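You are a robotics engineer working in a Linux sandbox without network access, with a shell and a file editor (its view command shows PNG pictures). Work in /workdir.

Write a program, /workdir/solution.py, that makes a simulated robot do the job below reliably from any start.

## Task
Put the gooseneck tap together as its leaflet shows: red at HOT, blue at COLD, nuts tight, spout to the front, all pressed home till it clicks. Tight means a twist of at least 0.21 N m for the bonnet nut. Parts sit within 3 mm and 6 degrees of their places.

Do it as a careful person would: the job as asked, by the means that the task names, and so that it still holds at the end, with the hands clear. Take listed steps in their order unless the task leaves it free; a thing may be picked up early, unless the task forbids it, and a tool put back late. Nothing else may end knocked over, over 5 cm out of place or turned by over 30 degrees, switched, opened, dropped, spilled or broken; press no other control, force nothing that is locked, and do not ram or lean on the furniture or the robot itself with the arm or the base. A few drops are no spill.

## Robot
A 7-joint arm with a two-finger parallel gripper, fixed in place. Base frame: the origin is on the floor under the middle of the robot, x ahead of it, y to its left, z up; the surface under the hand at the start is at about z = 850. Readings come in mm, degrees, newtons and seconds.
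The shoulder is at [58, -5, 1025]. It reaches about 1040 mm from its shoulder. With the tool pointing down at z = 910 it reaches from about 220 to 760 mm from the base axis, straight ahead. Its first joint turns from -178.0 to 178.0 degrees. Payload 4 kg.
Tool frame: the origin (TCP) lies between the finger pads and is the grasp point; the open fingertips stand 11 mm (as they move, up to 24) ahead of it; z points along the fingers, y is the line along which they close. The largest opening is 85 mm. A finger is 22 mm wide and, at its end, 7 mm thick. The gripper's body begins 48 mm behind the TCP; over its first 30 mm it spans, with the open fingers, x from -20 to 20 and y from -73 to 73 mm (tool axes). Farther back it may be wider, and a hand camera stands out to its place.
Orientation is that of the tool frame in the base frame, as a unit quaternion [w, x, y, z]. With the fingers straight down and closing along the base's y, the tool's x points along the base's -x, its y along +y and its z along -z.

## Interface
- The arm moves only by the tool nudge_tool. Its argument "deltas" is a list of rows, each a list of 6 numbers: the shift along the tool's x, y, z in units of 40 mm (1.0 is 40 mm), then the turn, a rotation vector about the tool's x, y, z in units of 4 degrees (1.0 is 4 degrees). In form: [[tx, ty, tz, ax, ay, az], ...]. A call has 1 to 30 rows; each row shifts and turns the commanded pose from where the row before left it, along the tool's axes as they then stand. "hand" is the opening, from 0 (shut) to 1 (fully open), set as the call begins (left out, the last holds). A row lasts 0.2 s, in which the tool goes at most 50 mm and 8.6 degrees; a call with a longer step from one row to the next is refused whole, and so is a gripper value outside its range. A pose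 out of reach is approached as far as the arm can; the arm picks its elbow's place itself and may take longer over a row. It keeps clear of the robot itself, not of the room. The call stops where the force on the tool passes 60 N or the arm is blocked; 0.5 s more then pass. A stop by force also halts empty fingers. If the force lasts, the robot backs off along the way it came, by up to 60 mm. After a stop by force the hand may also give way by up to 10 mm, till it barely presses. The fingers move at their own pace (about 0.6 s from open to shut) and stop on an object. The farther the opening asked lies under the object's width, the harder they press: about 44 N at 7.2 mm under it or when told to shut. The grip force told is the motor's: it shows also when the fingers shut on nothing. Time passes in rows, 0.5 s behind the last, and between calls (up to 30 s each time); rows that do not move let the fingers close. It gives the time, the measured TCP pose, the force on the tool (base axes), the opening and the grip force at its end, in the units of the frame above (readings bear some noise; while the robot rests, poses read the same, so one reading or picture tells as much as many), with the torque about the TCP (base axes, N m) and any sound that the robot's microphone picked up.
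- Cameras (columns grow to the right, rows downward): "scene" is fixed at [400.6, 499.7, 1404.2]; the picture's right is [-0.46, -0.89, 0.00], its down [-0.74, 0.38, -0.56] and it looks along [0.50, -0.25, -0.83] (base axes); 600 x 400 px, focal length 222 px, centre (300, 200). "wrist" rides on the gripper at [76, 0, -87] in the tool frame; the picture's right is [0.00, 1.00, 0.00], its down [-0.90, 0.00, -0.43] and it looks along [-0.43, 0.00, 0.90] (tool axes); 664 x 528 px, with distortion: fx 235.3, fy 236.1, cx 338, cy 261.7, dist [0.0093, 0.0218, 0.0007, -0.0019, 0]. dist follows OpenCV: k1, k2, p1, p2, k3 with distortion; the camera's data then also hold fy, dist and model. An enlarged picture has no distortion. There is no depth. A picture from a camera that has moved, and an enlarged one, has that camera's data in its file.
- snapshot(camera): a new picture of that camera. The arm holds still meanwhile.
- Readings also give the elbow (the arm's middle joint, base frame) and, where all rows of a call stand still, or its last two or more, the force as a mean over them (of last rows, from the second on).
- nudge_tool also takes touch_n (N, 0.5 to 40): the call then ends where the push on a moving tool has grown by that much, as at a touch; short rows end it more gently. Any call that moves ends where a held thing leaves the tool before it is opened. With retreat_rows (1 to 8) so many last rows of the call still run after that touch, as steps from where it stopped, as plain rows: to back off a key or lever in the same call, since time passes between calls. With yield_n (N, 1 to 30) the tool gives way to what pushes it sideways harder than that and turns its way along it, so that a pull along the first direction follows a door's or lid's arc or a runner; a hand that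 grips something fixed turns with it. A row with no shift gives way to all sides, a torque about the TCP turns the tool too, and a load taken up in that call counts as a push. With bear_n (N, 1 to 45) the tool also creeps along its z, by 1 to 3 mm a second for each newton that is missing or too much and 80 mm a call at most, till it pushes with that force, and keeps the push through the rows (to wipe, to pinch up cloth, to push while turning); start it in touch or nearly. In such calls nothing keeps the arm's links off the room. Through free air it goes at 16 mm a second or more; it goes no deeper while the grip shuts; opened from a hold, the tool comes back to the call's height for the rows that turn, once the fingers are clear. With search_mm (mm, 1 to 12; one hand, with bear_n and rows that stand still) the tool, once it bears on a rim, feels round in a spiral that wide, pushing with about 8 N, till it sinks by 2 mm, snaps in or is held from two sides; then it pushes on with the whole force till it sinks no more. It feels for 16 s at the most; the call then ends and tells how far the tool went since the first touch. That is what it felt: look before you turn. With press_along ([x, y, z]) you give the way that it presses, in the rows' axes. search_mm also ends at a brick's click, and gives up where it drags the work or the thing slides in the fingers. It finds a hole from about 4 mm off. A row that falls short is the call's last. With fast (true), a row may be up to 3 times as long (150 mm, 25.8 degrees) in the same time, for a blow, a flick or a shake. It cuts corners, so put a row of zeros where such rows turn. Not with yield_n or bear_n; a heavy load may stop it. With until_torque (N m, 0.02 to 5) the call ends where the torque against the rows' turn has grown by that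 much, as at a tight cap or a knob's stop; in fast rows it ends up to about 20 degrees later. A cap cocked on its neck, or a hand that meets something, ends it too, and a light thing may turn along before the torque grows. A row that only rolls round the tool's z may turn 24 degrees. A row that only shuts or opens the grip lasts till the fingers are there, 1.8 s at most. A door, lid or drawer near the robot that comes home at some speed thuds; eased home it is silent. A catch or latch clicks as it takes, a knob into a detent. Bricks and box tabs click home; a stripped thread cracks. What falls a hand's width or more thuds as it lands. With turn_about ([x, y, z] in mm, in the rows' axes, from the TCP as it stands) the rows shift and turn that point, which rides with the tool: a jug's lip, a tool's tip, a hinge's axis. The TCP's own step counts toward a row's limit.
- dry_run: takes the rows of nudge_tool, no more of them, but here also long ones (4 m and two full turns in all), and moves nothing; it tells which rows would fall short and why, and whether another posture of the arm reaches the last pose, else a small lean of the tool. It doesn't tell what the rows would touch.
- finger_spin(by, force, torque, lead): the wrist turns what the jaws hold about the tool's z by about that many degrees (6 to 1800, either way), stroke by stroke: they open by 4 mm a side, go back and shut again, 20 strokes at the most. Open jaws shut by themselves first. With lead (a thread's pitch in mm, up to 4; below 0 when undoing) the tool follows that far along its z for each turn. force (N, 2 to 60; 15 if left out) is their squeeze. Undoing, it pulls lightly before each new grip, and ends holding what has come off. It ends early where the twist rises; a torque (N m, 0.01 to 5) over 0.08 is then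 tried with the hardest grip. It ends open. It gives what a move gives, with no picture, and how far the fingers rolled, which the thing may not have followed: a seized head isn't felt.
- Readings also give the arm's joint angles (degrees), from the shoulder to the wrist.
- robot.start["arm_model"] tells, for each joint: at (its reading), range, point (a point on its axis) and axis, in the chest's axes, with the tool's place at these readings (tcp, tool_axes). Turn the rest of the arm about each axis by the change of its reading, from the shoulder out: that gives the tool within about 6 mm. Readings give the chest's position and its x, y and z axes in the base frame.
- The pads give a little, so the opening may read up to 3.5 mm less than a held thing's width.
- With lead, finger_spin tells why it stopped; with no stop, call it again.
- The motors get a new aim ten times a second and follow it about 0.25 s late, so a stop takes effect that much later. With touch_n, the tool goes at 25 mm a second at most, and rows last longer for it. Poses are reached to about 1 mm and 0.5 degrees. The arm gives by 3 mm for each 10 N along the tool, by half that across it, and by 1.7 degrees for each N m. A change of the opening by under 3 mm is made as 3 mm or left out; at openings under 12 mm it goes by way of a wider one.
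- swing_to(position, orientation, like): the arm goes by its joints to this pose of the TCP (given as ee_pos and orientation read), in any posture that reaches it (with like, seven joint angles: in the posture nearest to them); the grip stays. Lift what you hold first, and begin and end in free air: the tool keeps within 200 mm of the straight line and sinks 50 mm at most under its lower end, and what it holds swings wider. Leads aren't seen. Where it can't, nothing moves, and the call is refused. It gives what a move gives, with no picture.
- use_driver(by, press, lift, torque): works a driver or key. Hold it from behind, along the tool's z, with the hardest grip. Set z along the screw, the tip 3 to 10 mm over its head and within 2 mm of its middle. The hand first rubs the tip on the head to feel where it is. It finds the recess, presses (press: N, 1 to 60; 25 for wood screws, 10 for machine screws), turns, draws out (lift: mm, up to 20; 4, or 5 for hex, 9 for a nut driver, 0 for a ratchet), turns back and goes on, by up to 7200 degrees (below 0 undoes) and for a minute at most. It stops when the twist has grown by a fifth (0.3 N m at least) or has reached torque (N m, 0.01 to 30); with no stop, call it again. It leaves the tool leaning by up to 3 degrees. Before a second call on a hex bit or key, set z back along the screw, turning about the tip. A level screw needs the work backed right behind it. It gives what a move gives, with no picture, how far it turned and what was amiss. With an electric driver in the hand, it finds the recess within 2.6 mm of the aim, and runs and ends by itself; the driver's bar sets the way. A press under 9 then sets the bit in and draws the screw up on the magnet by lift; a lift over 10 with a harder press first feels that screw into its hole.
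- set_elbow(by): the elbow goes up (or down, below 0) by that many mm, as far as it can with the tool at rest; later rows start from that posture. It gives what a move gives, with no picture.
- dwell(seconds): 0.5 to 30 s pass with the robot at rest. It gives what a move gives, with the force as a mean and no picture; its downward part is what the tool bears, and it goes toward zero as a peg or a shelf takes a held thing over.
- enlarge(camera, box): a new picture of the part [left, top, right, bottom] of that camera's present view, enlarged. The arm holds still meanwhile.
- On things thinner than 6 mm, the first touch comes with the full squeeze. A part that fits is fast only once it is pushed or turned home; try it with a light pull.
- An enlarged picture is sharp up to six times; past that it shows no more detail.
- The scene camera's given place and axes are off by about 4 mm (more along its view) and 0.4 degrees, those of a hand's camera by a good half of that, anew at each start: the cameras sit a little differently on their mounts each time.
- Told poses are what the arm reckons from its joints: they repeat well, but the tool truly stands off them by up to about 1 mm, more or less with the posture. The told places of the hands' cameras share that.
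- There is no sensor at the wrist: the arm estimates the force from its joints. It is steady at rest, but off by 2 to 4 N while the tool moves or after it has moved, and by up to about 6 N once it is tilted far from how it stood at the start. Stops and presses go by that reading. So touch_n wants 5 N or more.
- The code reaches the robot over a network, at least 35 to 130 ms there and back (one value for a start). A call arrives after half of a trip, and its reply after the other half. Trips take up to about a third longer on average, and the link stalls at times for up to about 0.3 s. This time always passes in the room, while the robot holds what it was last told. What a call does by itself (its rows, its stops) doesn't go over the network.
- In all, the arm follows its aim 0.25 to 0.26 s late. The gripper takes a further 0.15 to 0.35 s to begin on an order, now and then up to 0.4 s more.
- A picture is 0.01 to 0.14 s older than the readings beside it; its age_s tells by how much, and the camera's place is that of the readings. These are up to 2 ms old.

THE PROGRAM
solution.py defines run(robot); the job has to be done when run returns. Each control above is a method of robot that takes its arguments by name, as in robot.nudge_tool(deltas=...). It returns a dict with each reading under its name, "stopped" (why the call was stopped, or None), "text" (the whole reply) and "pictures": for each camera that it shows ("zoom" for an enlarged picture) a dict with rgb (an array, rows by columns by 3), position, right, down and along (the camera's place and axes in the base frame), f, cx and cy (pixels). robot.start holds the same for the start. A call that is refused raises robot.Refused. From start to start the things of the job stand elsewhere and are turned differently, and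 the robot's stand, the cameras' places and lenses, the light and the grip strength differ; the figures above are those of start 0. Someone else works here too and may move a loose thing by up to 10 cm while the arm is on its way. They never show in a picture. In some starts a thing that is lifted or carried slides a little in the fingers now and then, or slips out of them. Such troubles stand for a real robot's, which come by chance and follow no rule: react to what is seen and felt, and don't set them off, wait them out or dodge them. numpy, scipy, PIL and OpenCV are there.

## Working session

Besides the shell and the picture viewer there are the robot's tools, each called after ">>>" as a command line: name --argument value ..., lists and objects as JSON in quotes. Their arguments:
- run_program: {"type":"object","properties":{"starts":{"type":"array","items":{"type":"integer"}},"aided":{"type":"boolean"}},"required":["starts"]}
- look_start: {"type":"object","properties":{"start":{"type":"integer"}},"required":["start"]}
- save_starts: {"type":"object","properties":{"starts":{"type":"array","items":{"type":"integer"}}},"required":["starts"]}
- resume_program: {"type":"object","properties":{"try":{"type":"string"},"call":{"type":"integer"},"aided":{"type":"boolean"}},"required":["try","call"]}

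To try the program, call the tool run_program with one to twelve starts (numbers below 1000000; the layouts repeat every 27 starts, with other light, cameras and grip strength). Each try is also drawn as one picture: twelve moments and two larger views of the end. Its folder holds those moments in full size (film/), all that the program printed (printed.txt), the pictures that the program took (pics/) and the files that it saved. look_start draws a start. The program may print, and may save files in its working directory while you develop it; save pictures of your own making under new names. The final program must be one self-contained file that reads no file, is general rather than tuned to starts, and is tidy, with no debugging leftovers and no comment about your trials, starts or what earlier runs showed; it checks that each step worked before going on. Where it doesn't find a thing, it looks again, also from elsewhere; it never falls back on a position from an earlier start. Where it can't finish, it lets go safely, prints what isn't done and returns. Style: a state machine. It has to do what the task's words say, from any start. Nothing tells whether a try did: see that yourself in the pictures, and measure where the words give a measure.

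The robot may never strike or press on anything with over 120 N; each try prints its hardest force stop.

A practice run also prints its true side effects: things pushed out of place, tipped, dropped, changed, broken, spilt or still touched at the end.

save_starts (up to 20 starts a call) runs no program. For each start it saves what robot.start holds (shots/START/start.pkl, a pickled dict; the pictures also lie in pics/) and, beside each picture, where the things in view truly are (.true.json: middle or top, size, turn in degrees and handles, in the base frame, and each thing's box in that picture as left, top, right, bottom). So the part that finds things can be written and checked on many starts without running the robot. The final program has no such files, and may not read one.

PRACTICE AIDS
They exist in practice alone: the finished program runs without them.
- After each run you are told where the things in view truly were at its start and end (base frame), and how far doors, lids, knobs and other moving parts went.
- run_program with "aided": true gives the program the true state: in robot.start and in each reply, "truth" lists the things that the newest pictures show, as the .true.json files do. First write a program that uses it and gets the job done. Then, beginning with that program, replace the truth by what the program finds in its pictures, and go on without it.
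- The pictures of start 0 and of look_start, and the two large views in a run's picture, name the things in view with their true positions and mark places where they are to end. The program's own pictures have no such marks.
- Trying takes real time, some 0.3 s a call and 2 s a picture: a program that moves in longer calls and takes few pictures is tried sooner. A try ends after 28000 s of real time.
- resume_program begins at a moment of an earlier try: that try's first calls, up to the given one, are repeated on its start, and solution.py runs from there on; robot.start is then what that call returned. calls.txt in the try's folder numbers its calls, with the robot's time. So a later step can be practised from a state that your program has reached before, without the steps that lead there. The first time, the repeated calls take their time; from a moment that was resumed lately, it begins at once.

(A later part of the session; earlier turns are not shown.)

View /workdir/dev/m1.png

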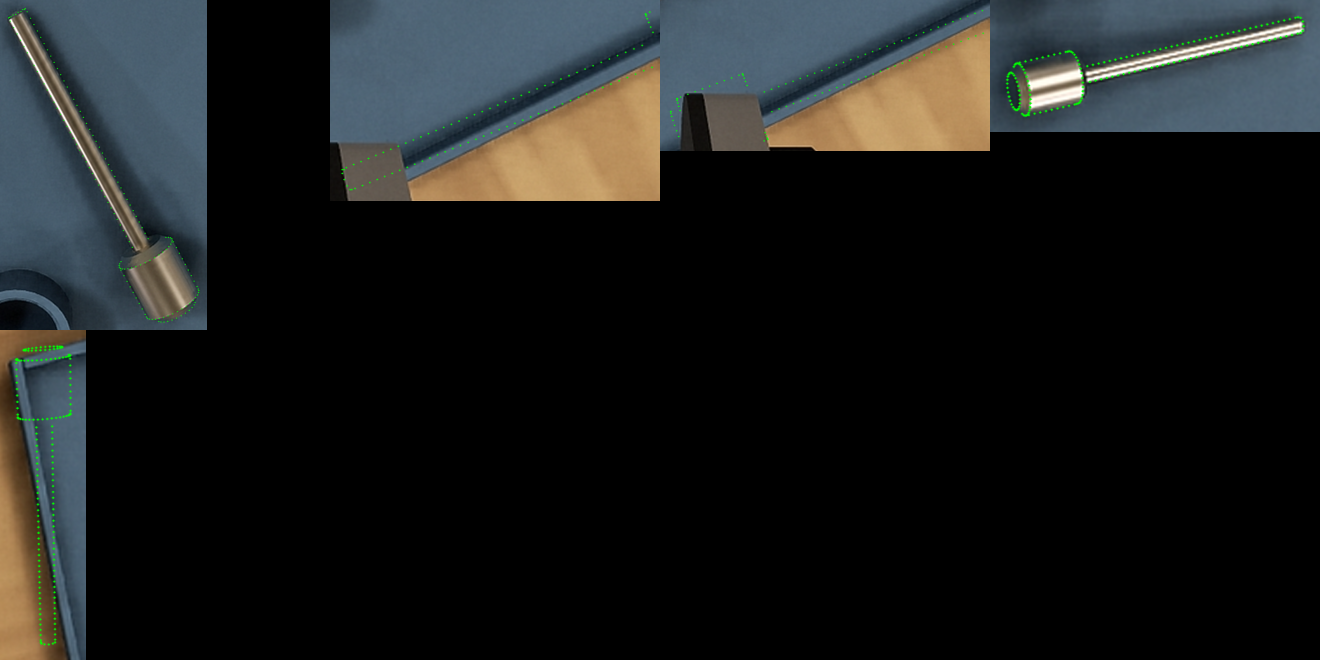

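```bash
cd /workdir; wc -l src/*.py; cat dev/mk.sh; ls dev; ls | head -50
```

```text
  254 src/a_geometry.py
  214 src/b_models.py
  233 src/c_vision.py
  137 src/d_arm.py
  152 src/e_bench.py
  119 src/f_eye.py
  149 src/g_finder.py
  153 src/h_planner.py
  419 src/j_job.py
 1830 total
#!/bin/bash
# mk.sh [RUN STEP]: development build (resuming at that step of that run); mk.sh final: the plain program
cd /workdir
if [ "$1" = final ]; then cat src/[a-y]_*.py | grep -v '#dev$' > solution.py
else cat src/[a-y]_*.py dev/tail.py > solution.py
  if [ -n "$1" ]; then echo "RESUME='/workdir/runs/$1/state_$2.pkl'" >> solution.py; grep "#### step $2 " runs/$1/log.txt; else echo "RESUME=None" >> solution.py; fi
fi
python3 -m py_compile solution.py && wc -l solution.py
__pycache__
arm0.py
b1.py
base.py
cal1.py
cal2.py
cal3.py
cal4.py
cal5.py
col.py
e1.py
e2.py
e3.py
e4.py
e5.py
e6.py
e7.py
e8.py
ed.py
f1.py
f2.py
f3.py
h1.py
h2.py
h3.py
h4.py
ih.py
ih2.py
lg.sh
lib.py
m1.png
m2.png
m3.png
m4.png
meas.py
meas2.py
mech1.py
mech2.py
mech3.py
mech4.py
mechlib.py
mk.sh
mont.py
mounts.pkl
o1.py
o1.txt
o2.txt
off.py
p1.py
p2.py
p3.py
r1.py
show.py
surv1.py
sv.py
sv2.py
t1.py
t2.py
t3.py
t4.py
t5.py
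t6.py
t7.py
t8.py
tail.py
tr1.py
tr2.py
tune.py
tune_bell.png
tune_handle.png
tune_rod.png
tune_spout.png
vis0.py
__pycache__
dev
pics
runs
shots
solution.py
src
start0
```

```bash
cd /workdir; cat src/a_geometry.py src/b_models.py
```

```text
"""Assembles the gooseneck tap in the order of its leaflet.

Parts are found by fitting their edges in pictures of the hand camera, carried on paths that are
checked against a model of the bench, and pressed or screwed home by feel. The job itself is the
state machine in class Job. Lengths are in mm, angles in degrees and forces in newtons.
"""
import collections
import enum
import functools
import itertools
from dataclasses import dataclass

import cv2
import numpy as np
from scipy.optimize import least_squares
from scipy.spatial import cKDTree
from scipy.spatial.transform import Rotation

# ---------------------------------------------------------------------------------------------
# Geometry
# ---------------------------------------------------------------------------------------------

X_AXIS, Y_AXIS, UP = np.eye(3)


def norm(v):
    return np.linalg.norm(v, axis=-1)


def unit(v):
    v = np.asarray(v, float)
    return v / np.maximum(norm(v), 1e-9)[..., None]


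def rot(vector):
    return Rotation.from_rotvec(np.array(vector, float), degrees=True).as_matrix()


def rotvec(R):
    return Rotation.from_matrix(R).as_rotvec(degrees=True)


def wrap(angle, period=360):
    return (angle + period / 2) % period - period / 2


def heading(v):
    return np.degrees(np.arctan2(v[1], v[0]))


def level(angle):
    """The horizontal unit vector(s) at that heading."""
    a = np.radians(angle)
    return np.stack([np.cos(a), np.sin(a), 0 * a], -1)


def angle_between(a, b):
    return np.degrees(np.arccos(np.clip(unit(a) @ unit(b), -1, 1)))


def rotation_onto(a, b):
    """The least rotation that takes direction a to direction b."""
    axis = np.cross(a, b)
    return rot(unit(axis if norm(axis) > 1e-9 else X_AXIS) * angle_between(a, b))


def pointing_down(yaw, pitch=0):
    """Tool axes with the fingers down, then pitched toward the heading `yaw`."""
    return rot(UP * yaw) @ rot(-Y_AXIS * pitch) @ np.diag([-1., 1., -1.])


def disc(radius, step):
    """A horizontal grid of shifts within a radius."""
    ticks = np.arange(-int(radius / step), int(radius / step) + 1) * step
    grid = np.array([(x, y, 0.) for x in ticks for y in ticks])
    return grid[norm(grid) <= radius + 1e-6]


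class Pose:
    def __init__(self, p=(0, 0, 0), R=np.eye(3)):
        self.p, self.R = np.array(p, float), R

    def __matmul__(self, other):
        if isinstance(other, Pose):
            return Pose(self.p + self.R @ other.p, self.R @ other.R)
        return np.asarray(other) @ self.R.T + self.p

    def local(self, points):
        return (points - self.p) @ self.R

    def inverse(self):
        return Pose(-self.p @ self.R, self.R.T)

    def shifted(self, v):
        return Pose(self.p + v, self.R)

    def turned(self, R, about=None):
        about = self.p if about is None else about
        return Pose(about + R @ (self.p - about), R @ self.R)

    @property
    def axis(self):
        return self.R[:, 2]

    @property
    def yaw(self):
        return heading(self.R[:, 1]) - 90

    @property
    def tilt(self):
        return angle_between(self.axis, UP)


def spun(angle, p=(0, 0, 0)):
    return Pose(p, rot(UP * angle))


def polyline(corners, spacing=1.5):
    """Points along straight edges, with their tangents."""
    points, tangents = [], []
    for a, b in zip(np.array(corners[:-1], float), np.array(corners[1:], float)):
        n = max(1, int(norm(b - a) / spacing))
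        points.append(a + (b - a) * ((np.arange(n) + .5) / n)[:, None])
        tangents.append(np.tile(unit(b - a), (n, 1)))
    return np.vstack(points), np.vstack(tangents)


def joined(curves):
    curves = list(curves) + [(np.zeros((0, 3)), np.zeros((0, 3)))]
    return np.vstack([c[0] for c in curves]), np.vstack([c[1] for c in curves])


class Box:
    """A box that hides and obstructs, but has no edges to be matched."""

    def __init__(self, xs, ys, zs, frame=Pose()):
        spans = np.sort(np.array([xs, ys, zs], float))
        self.half = (spans[:, 1] - spans[:, 0]) / 2
        self.frame = frame @ Pose(spans.mean(1))
        self.corners = self.frame @ (np.array(list(itertools.product((-1, 1), repeat=3))) * self.half)
        self.paint = None

    def contains(self, points):
        return (np.abs(self.frame.local(points)) < self.half).all(-1)

    def edges(self, eye):
        return []

    def surface(self, spacing):
        ticks = [np.linspace(-h, h, int(2 * h / spacing / 1.5) + 2) for h in self.half]
        grid = np.stack(np.meshgrid(*ticks), -1).reshape(-1, 3)
        return self.frame @ grid[(np.abs(grid) > self.half - 1e-6).any(1)]


class Turned:
    """A solid of revolution, or a prism of `sides` flats, given by its (radius, height) profile.

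    The profile runs up the outside and on into the bore. `rims` are the indices of its corners
    that show as edges."""
    CELL = 0.1

    def __init__(self, profile, rims=(), at=(0, 0, 0), axis=UP, sides=0, paint=None):
        self.profile = np.array(profile, float)
        self.frame = Pose(at, rotation_onto(UP, unit(axis)))
        self.sides, self.paint = sides, paint
        self.foot = self.profile[:, 1].min() - 1
        outline = [(-1, profile[0][1])] + list(profile) + [(-1, profile[-1][1])]
        outline = np.round((np.array(outline) - (0, self.foot)) / self.CELL).astype(np.int32)
        section = cv2.fillPoly(np.zeros(outline.max(0)[::-1] + 10, np.uint8), [outline], 1)
        self.section = cv2.erode(section, np.ones((5, 5), np.uint8)) > 0
        self.creases = [self.ring(*profile[i]) for i in rims]
        if sides:
            (r, low), (_, high) = profile[0], profile[1]
            self.creases += [polyline([c + UP * low, c + UP * high]) for c in self.polygon(r)[1:]]

    def polygon(self, r):
        return level((np.arange(self.sides + 1) + .5) * 360 / self.sides) * r / np.cos(np.pi / self.sides)

    def ring(self, r, h, spacing=1.2):
        if self.sides:
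            return polyline(self.polygon(r) + UP * h, spacing)
        angles = np.linspace(0, 360, max(8, int(2 * np.pi * r / spacing)), endpoint=False)
        return level(angles) * r + UP * h, level(angles + 90)

    def contains(self, points):
        q = self.frame.local(points)
        if self.sides:
            r = (q @ level(np.arange(self.sides) * 360 / self.sides).T).max(-1)
        else:
            r = np.hypot(q[..., 0], q[..., 1])
        rows, columns = self.section.shape
        return self.section[np.clip((q[..., 2] - self.foot) / self.CELL, 0, rows - 1).astype(int),
                            np.minimum(r / self.CELL, columns - 1).astype(int)]

    def edges(self, eye):
        """Creases, and the outlines of the walls as they are seen from `eye`."""
        curves, eye = list(self.creases), self.frame.local(eye)
        for (r0, h0), (r1, h1) in zip(self.profile[:-1], self.profile[1:]):
            if h1 - h0 < 3 or self.sides:
                continue
            cosine = (r0 + (r1 - r0) / (h1 - h0) * (eye[2] - h0)) / max(norm(eye[:2]), 1e-6)
            if abs(cosine) < 0.97:
                for side in (-1, 1):
                    out = level(heading(eye) + side * np.degrees(np.arccos(cosine)))
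                    curves.append(polyline([out * r0 + UP * h0, out * r1 + UP * h1]))
        return [(self.frame @ p, t @ self.frame.R.T) for p, t in curves]

    def surface(self, spacing):
        rings = [self.ring(r, h, spacing)[0] for r, h in self.profile]
        for a, b in zip(self.profile[:-1], self.profile[1:]):
            steps = np.linspace(a, b, int(norm(b - a) / spacing) + 2)[1:-1]
            rings += [self.ring(r, h, spacing)[0] for r, h in steps]
        return self.frame @ np.vstack(rings)


class Shape:
    """A rigid thing made of solids, with further edges given as lines."""

    def __init__(self, solids, lines=(), spacing=4):
        self.solids, self.lines = solids, list(lines)
        self.paint = next((s.paint for s in solids if s.paint), None)
        self.surface = np.vstack([s.surface(spacing) for s in solids])
        self.middle = (self.surface.min(0) + self.surface.max(0)) / 2
        self.radius = norm(self.surface - self.middle).max()

    def contains(self, points):
        return np.any([s.contains(points) for s in self.solids], 0)

    def resting(self, R):
        """Its pose when it is turned so, with its middle over the origin and its lowest point at zero."""
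        return Pose(-np.r_[(R @ self.middle)[:2], (self.surface @ R[2]).min()], R)

    def edges(self, eye):
        return joined(self.lines + [c for s in self.solids for c in s.edges(eye)])


class Placed:
    """A shape at a pose, to serve as one solid of a larger shape."""

    def __init__(self, shape, frame):
        self.shape, self.frame, self.paint = shape, frame, None

    def contains(self, points):
        points = self.frame.local(points)
        inside = norm(points - self.shape.middle) < self.shape.radius + 1
        inside[inside] = self.shape.contains(points[inside])
        return inside

    def edges(self, eye):
        points, tangents = self.shape.edges(self.frame.local(eye))
        return [(self.frame @ points, tangents @ self.frame.R.T)]

    def surface(self, spacing):
        return self.frame @ self.shape.surface


# ---------------------------------------------------------------------------------------------
# The parts of the tap, and the hand. A part's z axis points up when it is assembled. The tap
# body's x runs from HOT to COLD, and its front is toward -y.
# ---------------------------------------------------------------------------------------------

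SEAT_SPACING = 51
GUIDE_OFFSET = 20.5
TABLE_HEIGHT = 850
TRAY_FLOOR, TRAY_RIM = 5, 8


def body_shape():
    seat = [(15, 40), (15, 58), (12.4, 58), (12.4, 70), (9.7, 70), (9.7, 42)]
    solids = [Turned(seat, (3, 4), at=(side * SEAT_SPACING, 0, 0)) for side in (-1, 1)]
    solids += [Turned([(14, 40), (14, 64), (9.4, 64), (8.4, 63), (8.4, 42)], (1, 3)),
               Turned([(5.9, 40), (5.9, 66), (3.9, 66), (2.7, 65), (2.7, 42)], (1, 3), at=(0, GUIDE_OFFSET, 0)),
               Box((-95, 95), (-45, 45), (0, 27.5)), Box((-70, 60), (-25, 25), (27.5, 39))]
    plate = [polyline([(-64, y, 40), (50, y, 40)], 3) for y in (-26, 26)] + [polyline([(-78, -12, 40), (-78, 12, 40)], 3)]
    block = polyline([(-95, -45, 28), (95, -45, 28), (95, 45, 28), (-95, 45, 28), (-95, -45, 28)], 6)
    return Shape(solids, plate + [block])


def cartridge_shape(colour):
    lugs = [Turned([(1.7, 8.7), (1.7, 12.1)], (1,), at=(0, 0, 27.2), axis=side * Y_AXIS, sides=4, paint=colour)
            for side in (-1, 1)]
    return Shape([Turned([(8, 0), (9, 1), (9, 7.8), (9, 18.8), (9, 30.8)], (1, 2, 3, 4), paint=colour),
                  Turned([(4, 30.8), (4, 60.9), (2.9, 62)], (1, 2))] + lugs)


def handle_shape():
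    arm = [(3.8, 9), (3.4, 18.3), (4.5, 21), (4.5, 24.7), (3.3, 27.6)]
    hub = Turned([(4.2, 13), (4.2, 0), (9.5, 0), (9.5, 24), (6.5, 24), (5.4, 23), (5.4, 18)], (1, 2, 3, 4, 5), paint="metal")
    return Shape([hub] + [Turned(arm, (2,), (0, 0, 12.7), level(a), paint="metal") for a in (0., 90., 180., 270.)])


def spout_shape():
    bend = [np.array([0, 34.2 * (np.cos(a) - 1), 97 + 34.2 * np.sin(a)]) for a in np.linspace(0, np.pi, 10)]
    solids = [Turned([(8, 0), (8, 22), (13, 22), (13, 27), (10.6, 30), (7.4, 30), (7.4, 97)], (3, 4)),
              Turned([(9.4, 78.6), (9.4, 90.6), (7.4, 90.6), (7.4, 97)], (0, 1), at=(0, -68.4, 0))]
    return Shape(solids + [Turned([(7.4, 0), (7.4, norm(b - a))], at=a, axis=b - a, paint="metal")
                           for a, b in zip(bend[:-1], bend[1:])])


def button_shape(colour):
    return Shape([Turned([(4.1, 0), (4.9, 1), (4.9, 6), (9, 6), (9, 13.5), (7.5, 15)], (0, 3, 4, 5), paint=colour)])


def rim_shape():
    walls = [Box((s * 127.5, s * 130), (-125, 125), (0, TRAY_RIM)) for s in (-1, 1)]
    walls += [Box((-130, 130), (s * 122.5, s * 125), (0, TRAY_RIM)) for s in (-1, 1)]
    around = np.array([(-1, -1, 1), (1, -1, 1), (1, 1, 1), (-1, 1, 1), (-1, -1, 1)])
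    return Shape(walls, [polyline(around * (130, 125, TRAY_RIM), 3)])


def leaflet_shape():
    """A board on a stand. It faces -x, and its origin is the middle of its foot."""
    board = Pose((0, 0, 0), rot(Y_AXIS * 30))
    outline = [board @ corner for corner in ((0, -210, 0), (0, -210, 305), (0, 210, 305), (0, 210, 0), (0, -210, 0))]
    return Shape([Box((0.5, 8), (-210, 210), (0, 305), board)], [polyline(outline, 10)], spacing=10)


BODY = body_shape()
NUT = Shape([Turned([(15, 0), (15, 10.7)], (0, 1), sides=6),
             Turned([(14.8, 10.7), (14.8, 14.3), (5, 14.3), (5, 10.8)], (1, 2), paint="metal")],
            [Turned([(12.5, 0), (12.5, 1)]).ring(12.5, 0)])
BELL = Shape([Turned([(4.8, 42), (9, 42), (19.5, 31), (19.5, 0), (23.2, 0), (23.2, 2.9), (21.7, 5), (21.7, 32.4), (10.9, 45),
                      (4.8, 45), (4.8, 42)], (3, 4, 7, 8, 9), paint="metal")])
ROD = Shape([Turned([(2.1, 0), (2.1, 59.6), (5, 59.7), (7, 61.6), (7, 75.7), (5, 77.8)], (0, 3, 4, 5), paint="metal")])
HANDLE, SPOUT = handle_shape(), spout_shape()
LEAFLET, RIM = leaflet_shape(), rim_shape()


ALL_ROUND = tuple(range(0, 360, 20))


@dataclass(eq=False)
class Hold:
    """A way for the fingers to close on a part."""
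    width: float                 # between the fingers
    span: tuple                  # the heights between which they may touch it
    sides: tuple = ALL_ROUND     # the headings of the hand, in the part's frame
    cost: float = 0              # how much less sure it is than the part's best hold

    @property
    def centre(self):
        return UP * np.mean(self.span)


@dataclass(eq=False)
class Kind:
    """What is known of a kind of part. Heights are along its own axis."""
    name: str
    shape: Shape
    period: int                  # the least turn about its axis that leaves its outline the same; 0 if it is round
    sketch: Shape = None         # a simpler shape to look for at first
    likenesses: tuple = (0,)     # the turns at which it looks much the same
    tumbles: tuple = ()          # the tilts and rolls at which it can come to rest, other than upright
    releases: tuple = ()         # the tilts at which it may be let go, to settle into one of its rests
    holds: tuple = ()            # none if it is not to be moved
    seat: float = 0              # the height of its origin in the assembled tap
    entry: float = 0             # how far over that it first reaches its seat
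    engaged: float = 0           # and how far over it, it is surely past all rims
    seatings: tuple = ALL_ROUND  # the turns at which it goes in
    press: float = 0             # the force that brings it home
    clicks: bool = False
    play: float = 0              # how far its top may lean off the axis of its seat
    flat_top: bool = False       # whether the fingertips can press it home
    holder: tuple = ()           # the tray and the place on it in which it is kept, if it can't stand by itself
    sidestep: float = 0          # how far to the front it has to come down, to pass the rod's knob

    def rests(self):
        """The poses in which it can rest, upright first."""
        return [self.shape.resting(rot(Y_AXIS * tilt) @ rot(UP * roll)) for tilt, roll in ((0, 0),) + self.tumbles]

    def headings(self, rest, step):
        """The rest, turned to all headings that look different."""
        period = 360 if 1 < rest.tilt < 179 else self.period
        count = max(1, int(period / step))
        return [spun(k * period / count) @ rest for k in range(count)]


def tray_kind(name, holders):
    """Each holder on the tray is given by its x and y, its outer and inner radius, and the height of its top."""
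    solids = [Turned([(outer, TRAY_FLOOR), (outer, top), (inner, top), (inner, TRAY_FLOOR + 1)],
                     (1, 2) if inner else (1,), at=(x, y, 0)) for x, y, outer, inner, top in holders]
    return Kind(name, Shape(RIM.solids + solids, RIM.lines), 180, sketch=RIM, likenesses=(0, 90, 180, 270))


def cartridge_kind(name, colour):
    return Kind(name, cartridge_shape(colour), 180, tumbles=((90, 0),), releases=(0, 90), holds=(Hold(7.8, (38, 61)),),
                seat=42, entry=28, engaged=25, seatings=(0, 180), press=28, flat_top=True)


def button_kind(name, colour):
    return Kind(name, button_shape(colour), 0, tumbles=((90, 0), (180, 0)), releases=(0, 90),
                holds=(Hold(18, (7.3, 13.5)),), seat=108, entry=6, engaged=3.5, press=25, clicks=True, flat_top=True)


BODY_KIND = Kind("tap body", BODY, 360, likenesses=(0, 180))
PARTS_TRAY = tray_kind("parts tray", [(5, -75, 12.8, 9.5, 16.5), (75, -75, 12.8, 9.5, 16.5), (-70, -40, 6, 2.6, 28)])
TRIM_TRAY = tray_kind("trim tray", [(-80, 10, 8.7, 5.5, 11), (-20, 10, 8.7, 5.5, 11), (-75, -72, 3.5, 0, 9),
                                    (15, -72, 3.5, 0, 9), (-50, 78, 11, 8.5, 26)])
HOT_CARTRIDGE, COLD_CARTRIDGE = cartridge_kind("hot cartridge", "red"), cartridge_kind("cold cartridge", "blue")
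HOT_BUTTON, COLD_BUTTON = button_kind("hot button", "red"), button_kind("cold button", "blue")
NUT_HOLD = Hold(30, (1.5, 10.5), tuple(range(30, 360, 60)))
NUT_KIND = Kind("bonnet nut", NUT, 60, tumbles=((90, 0), (180, 0)), releases=(0, 25, 45, 90),
                holds=(NUT_HOLD, Hold(34.4, (1.5, 10.5), tuple(range(0, 360, 60)), 30)), seat=62, entry=42, engaged=11)
BELL_KIND = Kind("bell cover", BELL, 0, tumbles=((93, 0), (131, 0), (180, 0)), releases=(0, 20, 93),
                 holds=(Hold(43.9, (10, 32)),), seat=42, entry=62, engaged=5, press=20, play=1)
ROD_KIND = Kind("pull rod", ROD, 0, tumbles=((85.5, 0),), releases=(85.5,), holds=(Hold(14, (61.5, 75.5)),),
                seat=42, entry=24, engaged=15, press=15, play=4.5, holder=(PARTS_TRAY, (-70, -40, TRAY_FLOOR)))
SPOUT_KIND = Kind("spout", SPOUT, 360, tumbles=((93, 0), (93, 180)), releases=(93,),
                  holds=(Hold(14.9, (78, 100), (90, 270)), Hold(14.9, (78, 100), (0, 180), 60)),
                  seat=42, entry=22, engaged=16, seatings=(0,), press=45, clicks=True, sidestep=6,
                  holder=(TRIM_TRAY, (-50, 78, TRAY_FLOOR)))
HANDLE_KIND = Kind("cross handle", HANDLE, 90, tumbles=((40, 45), (145, 45), (180, 0)), releases=(0, 35, 77, 180),
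                   holds=(Hold(34.8, (3, 17), (45, 135, 225, 315)), Hold(55.2, (9.5, 16), (0, 90, 180, 270), 60)),
                   seat=90, entry=14, engaged=9, seatings=(0, 90, 180, 270), press=30, clicks=True, flat_top=True)

HOT, COLD, CENTRE, GUIDE = (-SEAT_SPACING, 0), (SEAT_SPACING, 0), (0, 0), (0, GUIDE_OFFSET)
STEPS = [(HOT_CARTRIDGE, HOT), (COLD_CARTRIDGE, COLD), (NUT_KIND, HOT), (NUT_KIND, COLD),
         (BELL_KIND, HOT), (BELL_KIND, COLD), (ROD_KIND, GUIDE), (SPOUT_KIND, CENTRE),
         (HANDLE_KIND, HOT), (HANDLE_KIND, COLD), (HOT_BUTTON, HOT), (COLD_BUTTON, COLD)]

MOUNT = Pose((76, 0, -86.5), np.array([[0, 1, 0], [-.90032, 0, -.43523], [-.43523, 0, .90032]]).T)
FULL_OPENING = 85
PAD_HALF_WIDTH = 11


def fingertip(opening):
    """How far the fingertips stand ahead of the TCP; they move on an arc."""
    return np.sqrt(57.5 ** 2 - (opening / 2 - 5.7) ** 2) - 33


class Hand:
    """The gripper, its camera and the wrist as boxes in the tool frame."""

    def __init__(self, opening):
        w, tip = opening / 2, fingertip(opening)
        self.solids = [Box((-20, 20), (-38, 38), (-80, -48)), Box((-38, 38), (-38, 38), (-140, -76)),
                       Box((-58, -30), (-17, 17), (-135, -98)), Box((-47, 47), (-47, 47), (-355, -136)),
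                       Box((-22, 22), (-22, 22), (-25, 1), MOUNT),
                       Box((30, 85), (-12, 12), (-135, -98)), Box((40, 100), (-47, 47), (-185, -140))]
        for s in (-1, 1):
            self.solids += [Box((-11, 11), (s * w, s * (w + 7.5)), (tip - 38, tip)),
                            Box((-8, 8), (s * w, s * (w + 16)), (tip - 38, tip - 7)),
                            Box((-14, 14), (s * w, s * (w + 24)), (tip - 55, tip - 32)),
                            Box((-20, 20), (s * w, s * min(w + 34, 73)), (-80, tip - 44)),
                            Box((-14, 14), (s * 30, s * 70), (-92, tip - 64))]
        self.corners = np.vstack([b.corners for b in self.solids])
        self.axes = np.hstack([b.frame.R for b in self.solids])
        self.centres = np.hstack([b.frame.p @ b.frame.R for b in self.solids])
        self.halves = np.hstack([b.half for b in self.solids])
        self.middle, self.radius = np.zeros(3), 120

    def contains(self, points):
        return np.any([b.contains(points) for b in self.solids], 0)

    def distance(self, points):
        """The least distance of these points from the hand; below zero inside of it."""
        if not len(points):
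            return np.inf
        beyond = (np.abs(points @ self.axes - self.centres) - self.halves).reshape(-1, 3)
        worst = np.maximum(np.maximum(beyond[:, 0], beyond[:, 1]), beyond[:, 2])
        least = worst.min()
        return least if least <= 0 else norm(np.maximum(beyond[worst <= least * 1.74], 0)).min()


@functools.lru_cache(None)
def hand_at(opening):
    return Hand(opening)
```

```bash
cd /workdir; cat src/g_finder.py
```

```text
# ---------------------------------------------------------------------------------------------
# Finding things
# ---------------------------------------------------------------------------------------------

class Finder:
    SURE = 0.5      # the least score of a fit that no look-alike reaches
    FOUND = 0.3     # of one that is believed
    LIKELY = 0.2    # and of one in a poor view, or of one that is expected
    GRAINS = (150, 6, 3), (90, 4, 6), (50, 3, 10), (27, 2.5, 10), (0, 2.2, 20)    # a radius, and the steps to search by

    def __init__(self, bench, body):
        self.bench, self.body = bench, body

    def screens(self, part):
        return [(t.shape, t.pose) for t in self.bench.standing(part)]

    def vacant(self, part, pose):
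        """Whether no other thing stands there or just over it, nor a known look-alike."""
        points = pose @ part.shape.surface
        upper = points[points[:, 2] > (points[:, 2].min() + points[:, 2].max()) / 2]
        over = upper[:, None] + np.outer(range(0, 40, 4), UP)
        gaps = self.bench.obstacles(part).tree.query(over, distance_upper_bound=3)[0].min(1)
        return (gaps < 3).mean() < 0.3 and all(norm(pose @ part.shape.middle - d) > 8 for d in part.decoys)

    def score(self, part, pose, views):
        others = self.screens(part)
        return quality(part.shape, pose, views, others) * min(1, paint_share(part.shape, pose, views, others))

    def fit(self, part, guess, views, radius, turns=(0,)):
        """The best pose near the guess, as (score, pose). The part is taken to lean only where that fits better."""
        shape, middle, others = part.shape, guess @ part.shape.middle, self.screens(part)
        views = [v for v in views if v.inside(v.project(middle), 8)]
        views = sorted(views, key=lambda v: norm(v.camera.p - middle))[:4]
        guesses = [guess.turned(rot(UP * turn), middle) for turn in turns]
        start = search(shape, guesses, views, radius, max(1, radius / 8), others)[0][1]
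        lean = min((start.tilt - rest.tilt for rest in part.kind.rests), key=abs)
        flat = start.turned(rot(unit(np.cross(UP, start.axis)) * -lean), start @ shape.middle)
        if not part.kind.holds:
            trials = [(Pose(np.r_[flat.p[:2], self.bench.table], flat.R), (5, 5, 0.1, 0.02, 0.02, 10), 0)]
        elif part.kind.holder and start.tilt < 20:
            trials = [(start, (5, 5, 1, 2, 2, 10), 0)]
        else:
            trials = [(flat, (5, 5, 3, 0.1, 0.1, 10), 0), (start, (5, 5, 3, 6, 6, 10), 0.04)]
        fits = []
        for pose, spread, handicap in trials:
            pose = refine(shape, pose, views, spread, others, (2, 1.5, 1, 0.6, 0.4))
            fits.append((self.score(part, pose, views) - handicap, pose))
        return max(fits, key=lambda f: f[0])

    def in_holder(self, part, views):
        """The likeliest poses of the part in its holder; none if it has no holder that is known."""
        tray, place = part.kind.holder or (None, None)
        if not tray or self.bench.trays[tray].pose is None:
            return []
        guesses = [self.bench.trays[tray].pose @ Pose(place) @ pose for pose in part.kind.headings(Pose(), 6)]
        return [pose for _, pose in search(part.shape, guesses, views, 10, 1.5, self.screens(part), keep=2)]

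    def floor(self, part, centre, half, step):
        """A grid of places on which the part may rest: on the table, the trays or the tap body."""
        ticks = [np.arange(c - h, c + h, step) for c, h in zip(centre, half)]
        places = np.stack(np.meshgrid(*ticks, [self.bench.table]), -1).reshape(-1, 3)
        levels = [(tray, 130, 125, TRAY_FLOOR) for tray in self.bench.trays.values() if part.kind.holds]
        levels += [] if part.upright else [(self.body, 95, 45, 28), (self.body, 78, 26, 40)]
        for thing, length, width, height in levels:
            if thing.pose is not None:
                places[(np.abs(thing.pose.local(places))[:, :2] < (length, width)).all(1), 2] = self.bench.table + height
        return places

    def candidates(self, part, views, centre, half):
        """Where the part may be within a rectangle, as (score, pose), the likeliest first."""
        kind, starts, found = part.kind, self.in_holder(part, views), []
        step, turn = next((step, turn) for least, step, turn in self.GRAINS if part.shape.radius > least)
        if not (starts and part.upright):
            guesses = [pose for rest in part.rests for pose in kind.headings(rest, turn)]
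            starts += scan(kind.sketch or part.shape, guesses, views, self.floor(part, centre, half, step), step,
                           14 if kind.holds else 4)
        for start in starts:
            if self.vacant(part, start):
                round_ = not kind.period and abs(start.axis[2]) > 0.99
                turns = np.array((0,) if round_ else (-turn / 2, 0, turn / 2))
                found += [self.fit(part, start, views, max(3, step), turns + alike) for alike in kind.likenesses]
        return sorted((f for f in found if self.vacant(part, f[1])), key=lambda f: -f[0])

    def find(self, parts, views, centre, half):
        """Gives parts of one kind the likeliest poses within a rectangle; tells whether there were enough."""
        found = self.candidates(parts[0], views, centre, half)
        note("find", parts[0].kind.name, [(round(s, 2), (p @ parts[0].shape.middle).round(), round(p.tilt)) for s, p in found[:3]])  #dev
        least = self.SURE if parts[0].kind.sketch else self.LIKELY
        for part in parts:
            part.pose = next((pose for score, pose in found if score > least and self.vacant(part, pose)), None)
        return parts[-1].pose is not None

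    def confirm(self, part, views):
        """Fits the part where it is thought to be, in close views; tells whether it is there."""
        kind = part.kind
        score, pose = self.fit(part, part.pose, views, 8, (-8, -4, 0, 4, 8) if kind.period else (0,))
        if kind.holds and not (part.stowed and score > self.FOUND):
            if score < 0.55 or kind.shape.radius < 15:
                rivals = self.candidates(part, views, pose @ part.shape.middle, [max(16, kind.shape.radius + 5)] * 2)
                score, pose = max([(score, pose)] + rivals, key=lambda f: f[0])
            if kind in (HOT_CARTRIDGE, COLD_CARTRIDGE):
                rolled = [pose @ spun(roll) for roll in np.arange(0, 180, 7.5)]
                score, pose = self.fit(part, search(part.shape, rolled, views, 0.5, 0.5, self.screens(part))[0][1], views, 1)
        note("confirm", kind.name, round(score, 2), (pose @ part.shape.middle).round(1), round(pose.yaw, 1), round(pose.tilt, 1), true_place(kind.name, pose @ part.shape.middle))  #dev
        if score > self.FOUND:
            part.pose = pose
        return score > self.FOUND

    def find_leaflet(self, views):
        guesses = [spun(yaw, (700, 120, TABLE_HEIGHT)) for yaw in range(-12, 13, 4)]
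        pose = search(LEAFLET, guesses, views, 260, 5)[0][1]
        return refine(LEAFLET, pose, views, (20, 20, 1, 0.3, 0.3, 3), reaches=(8, 5, 3))

    def in_hand(self, view):
        """Fits the held part between the fingers; gives its score. The part is taken to have slid,
        or even to have swung, only where that fits clearly better."""
        bench, tool = self.bench, self.bench.arm.tool
        shape, others, expected = bench.held.shape, self.screens(bench.held), tool @ bench.grasp
        shifts, pivot = disc(10, 1)[:, [0, 2, 1]] @ tool.R.T, expected @ bench.hold.centre
        swings = itertools.product((0, -3, 3, -6, 6), (0, -5, 5, -10, 10, -16, 16), (0,))
        guesses = [expected.turned(rot(tool.R @ swing), pivot) for swing in swings]
        scores = np.array([match(shape, guess, [view], shifts, 0.5, others, 150) for guess in guesses])
        scores -= 0.004 * norm(shifts)
        swing, shift = np.unravel_index(scores.argmax(), scores.shape)
        trials = [(expected, (0.3, 0.1, 0.3, 0.1, 0.2, 1), 0),
                  (expected.shifted(shifts[scores[0].argmax()]), (2, 0.1, 4, 0.1, 0.3, 4), 0.07),
                  (guesses[swing].shifted(shifts[shift]), (2, 0.6, 4, 3, 8, 5), 0.15)]
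        fits = []
        for pose, spread, handicap in trials:
            pose = refine(shape, pose, [view], spread, others, (1, 0.6, 0.4), expected, tool.R)
            fits.append((quality(shape, pose, [view], others) - handicap, pose))
        note("in hand", [(round(s, 2), (tool.R.T @ (p.p - expected.p)).round(1), (tool.R.T @ rotvec(p.R @ expected.R.T)).round(1)) for s, p in fits])  #dev
        score, pose = max(fits, key=lambda f: f[0])
        bench.grasp = tool.inverse() @ pose
        return score

    def in_seat(self, part, seat, views):
        """Fits the part in its seat, at any height at which it may have stuck; gives (score, pose)."""
        kind, others, top = part.kind, self.screens(part), part.shape.surface[:, 2].max()
        shifts = np.vstack([disc(kind.play, 1) + UP * rise for rise in range(-1, kind.entry + 3)])
        guesses = [seat @ pose for pose in kind.headings(Pose(), 6 if kind.period < 360 else 360)]
        scores = np.array([match(part.shape, guess, views, shifts, 0.5, others, 200) for guess in guesses])
        turn, best = np.unravel_index(scores.argmax(), scores.shape)
        x, y, rise = shifts[best]
        pose = guesses[turn].shifted(UP * rise).turned(rotation_onto(UP, np.array([x, y, top])))
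        pose = refine(part.shape, pose, views, (0.5, 0.5, 3, 1, 1, 5), others)
        return self.score(part, pose, views), pose
```

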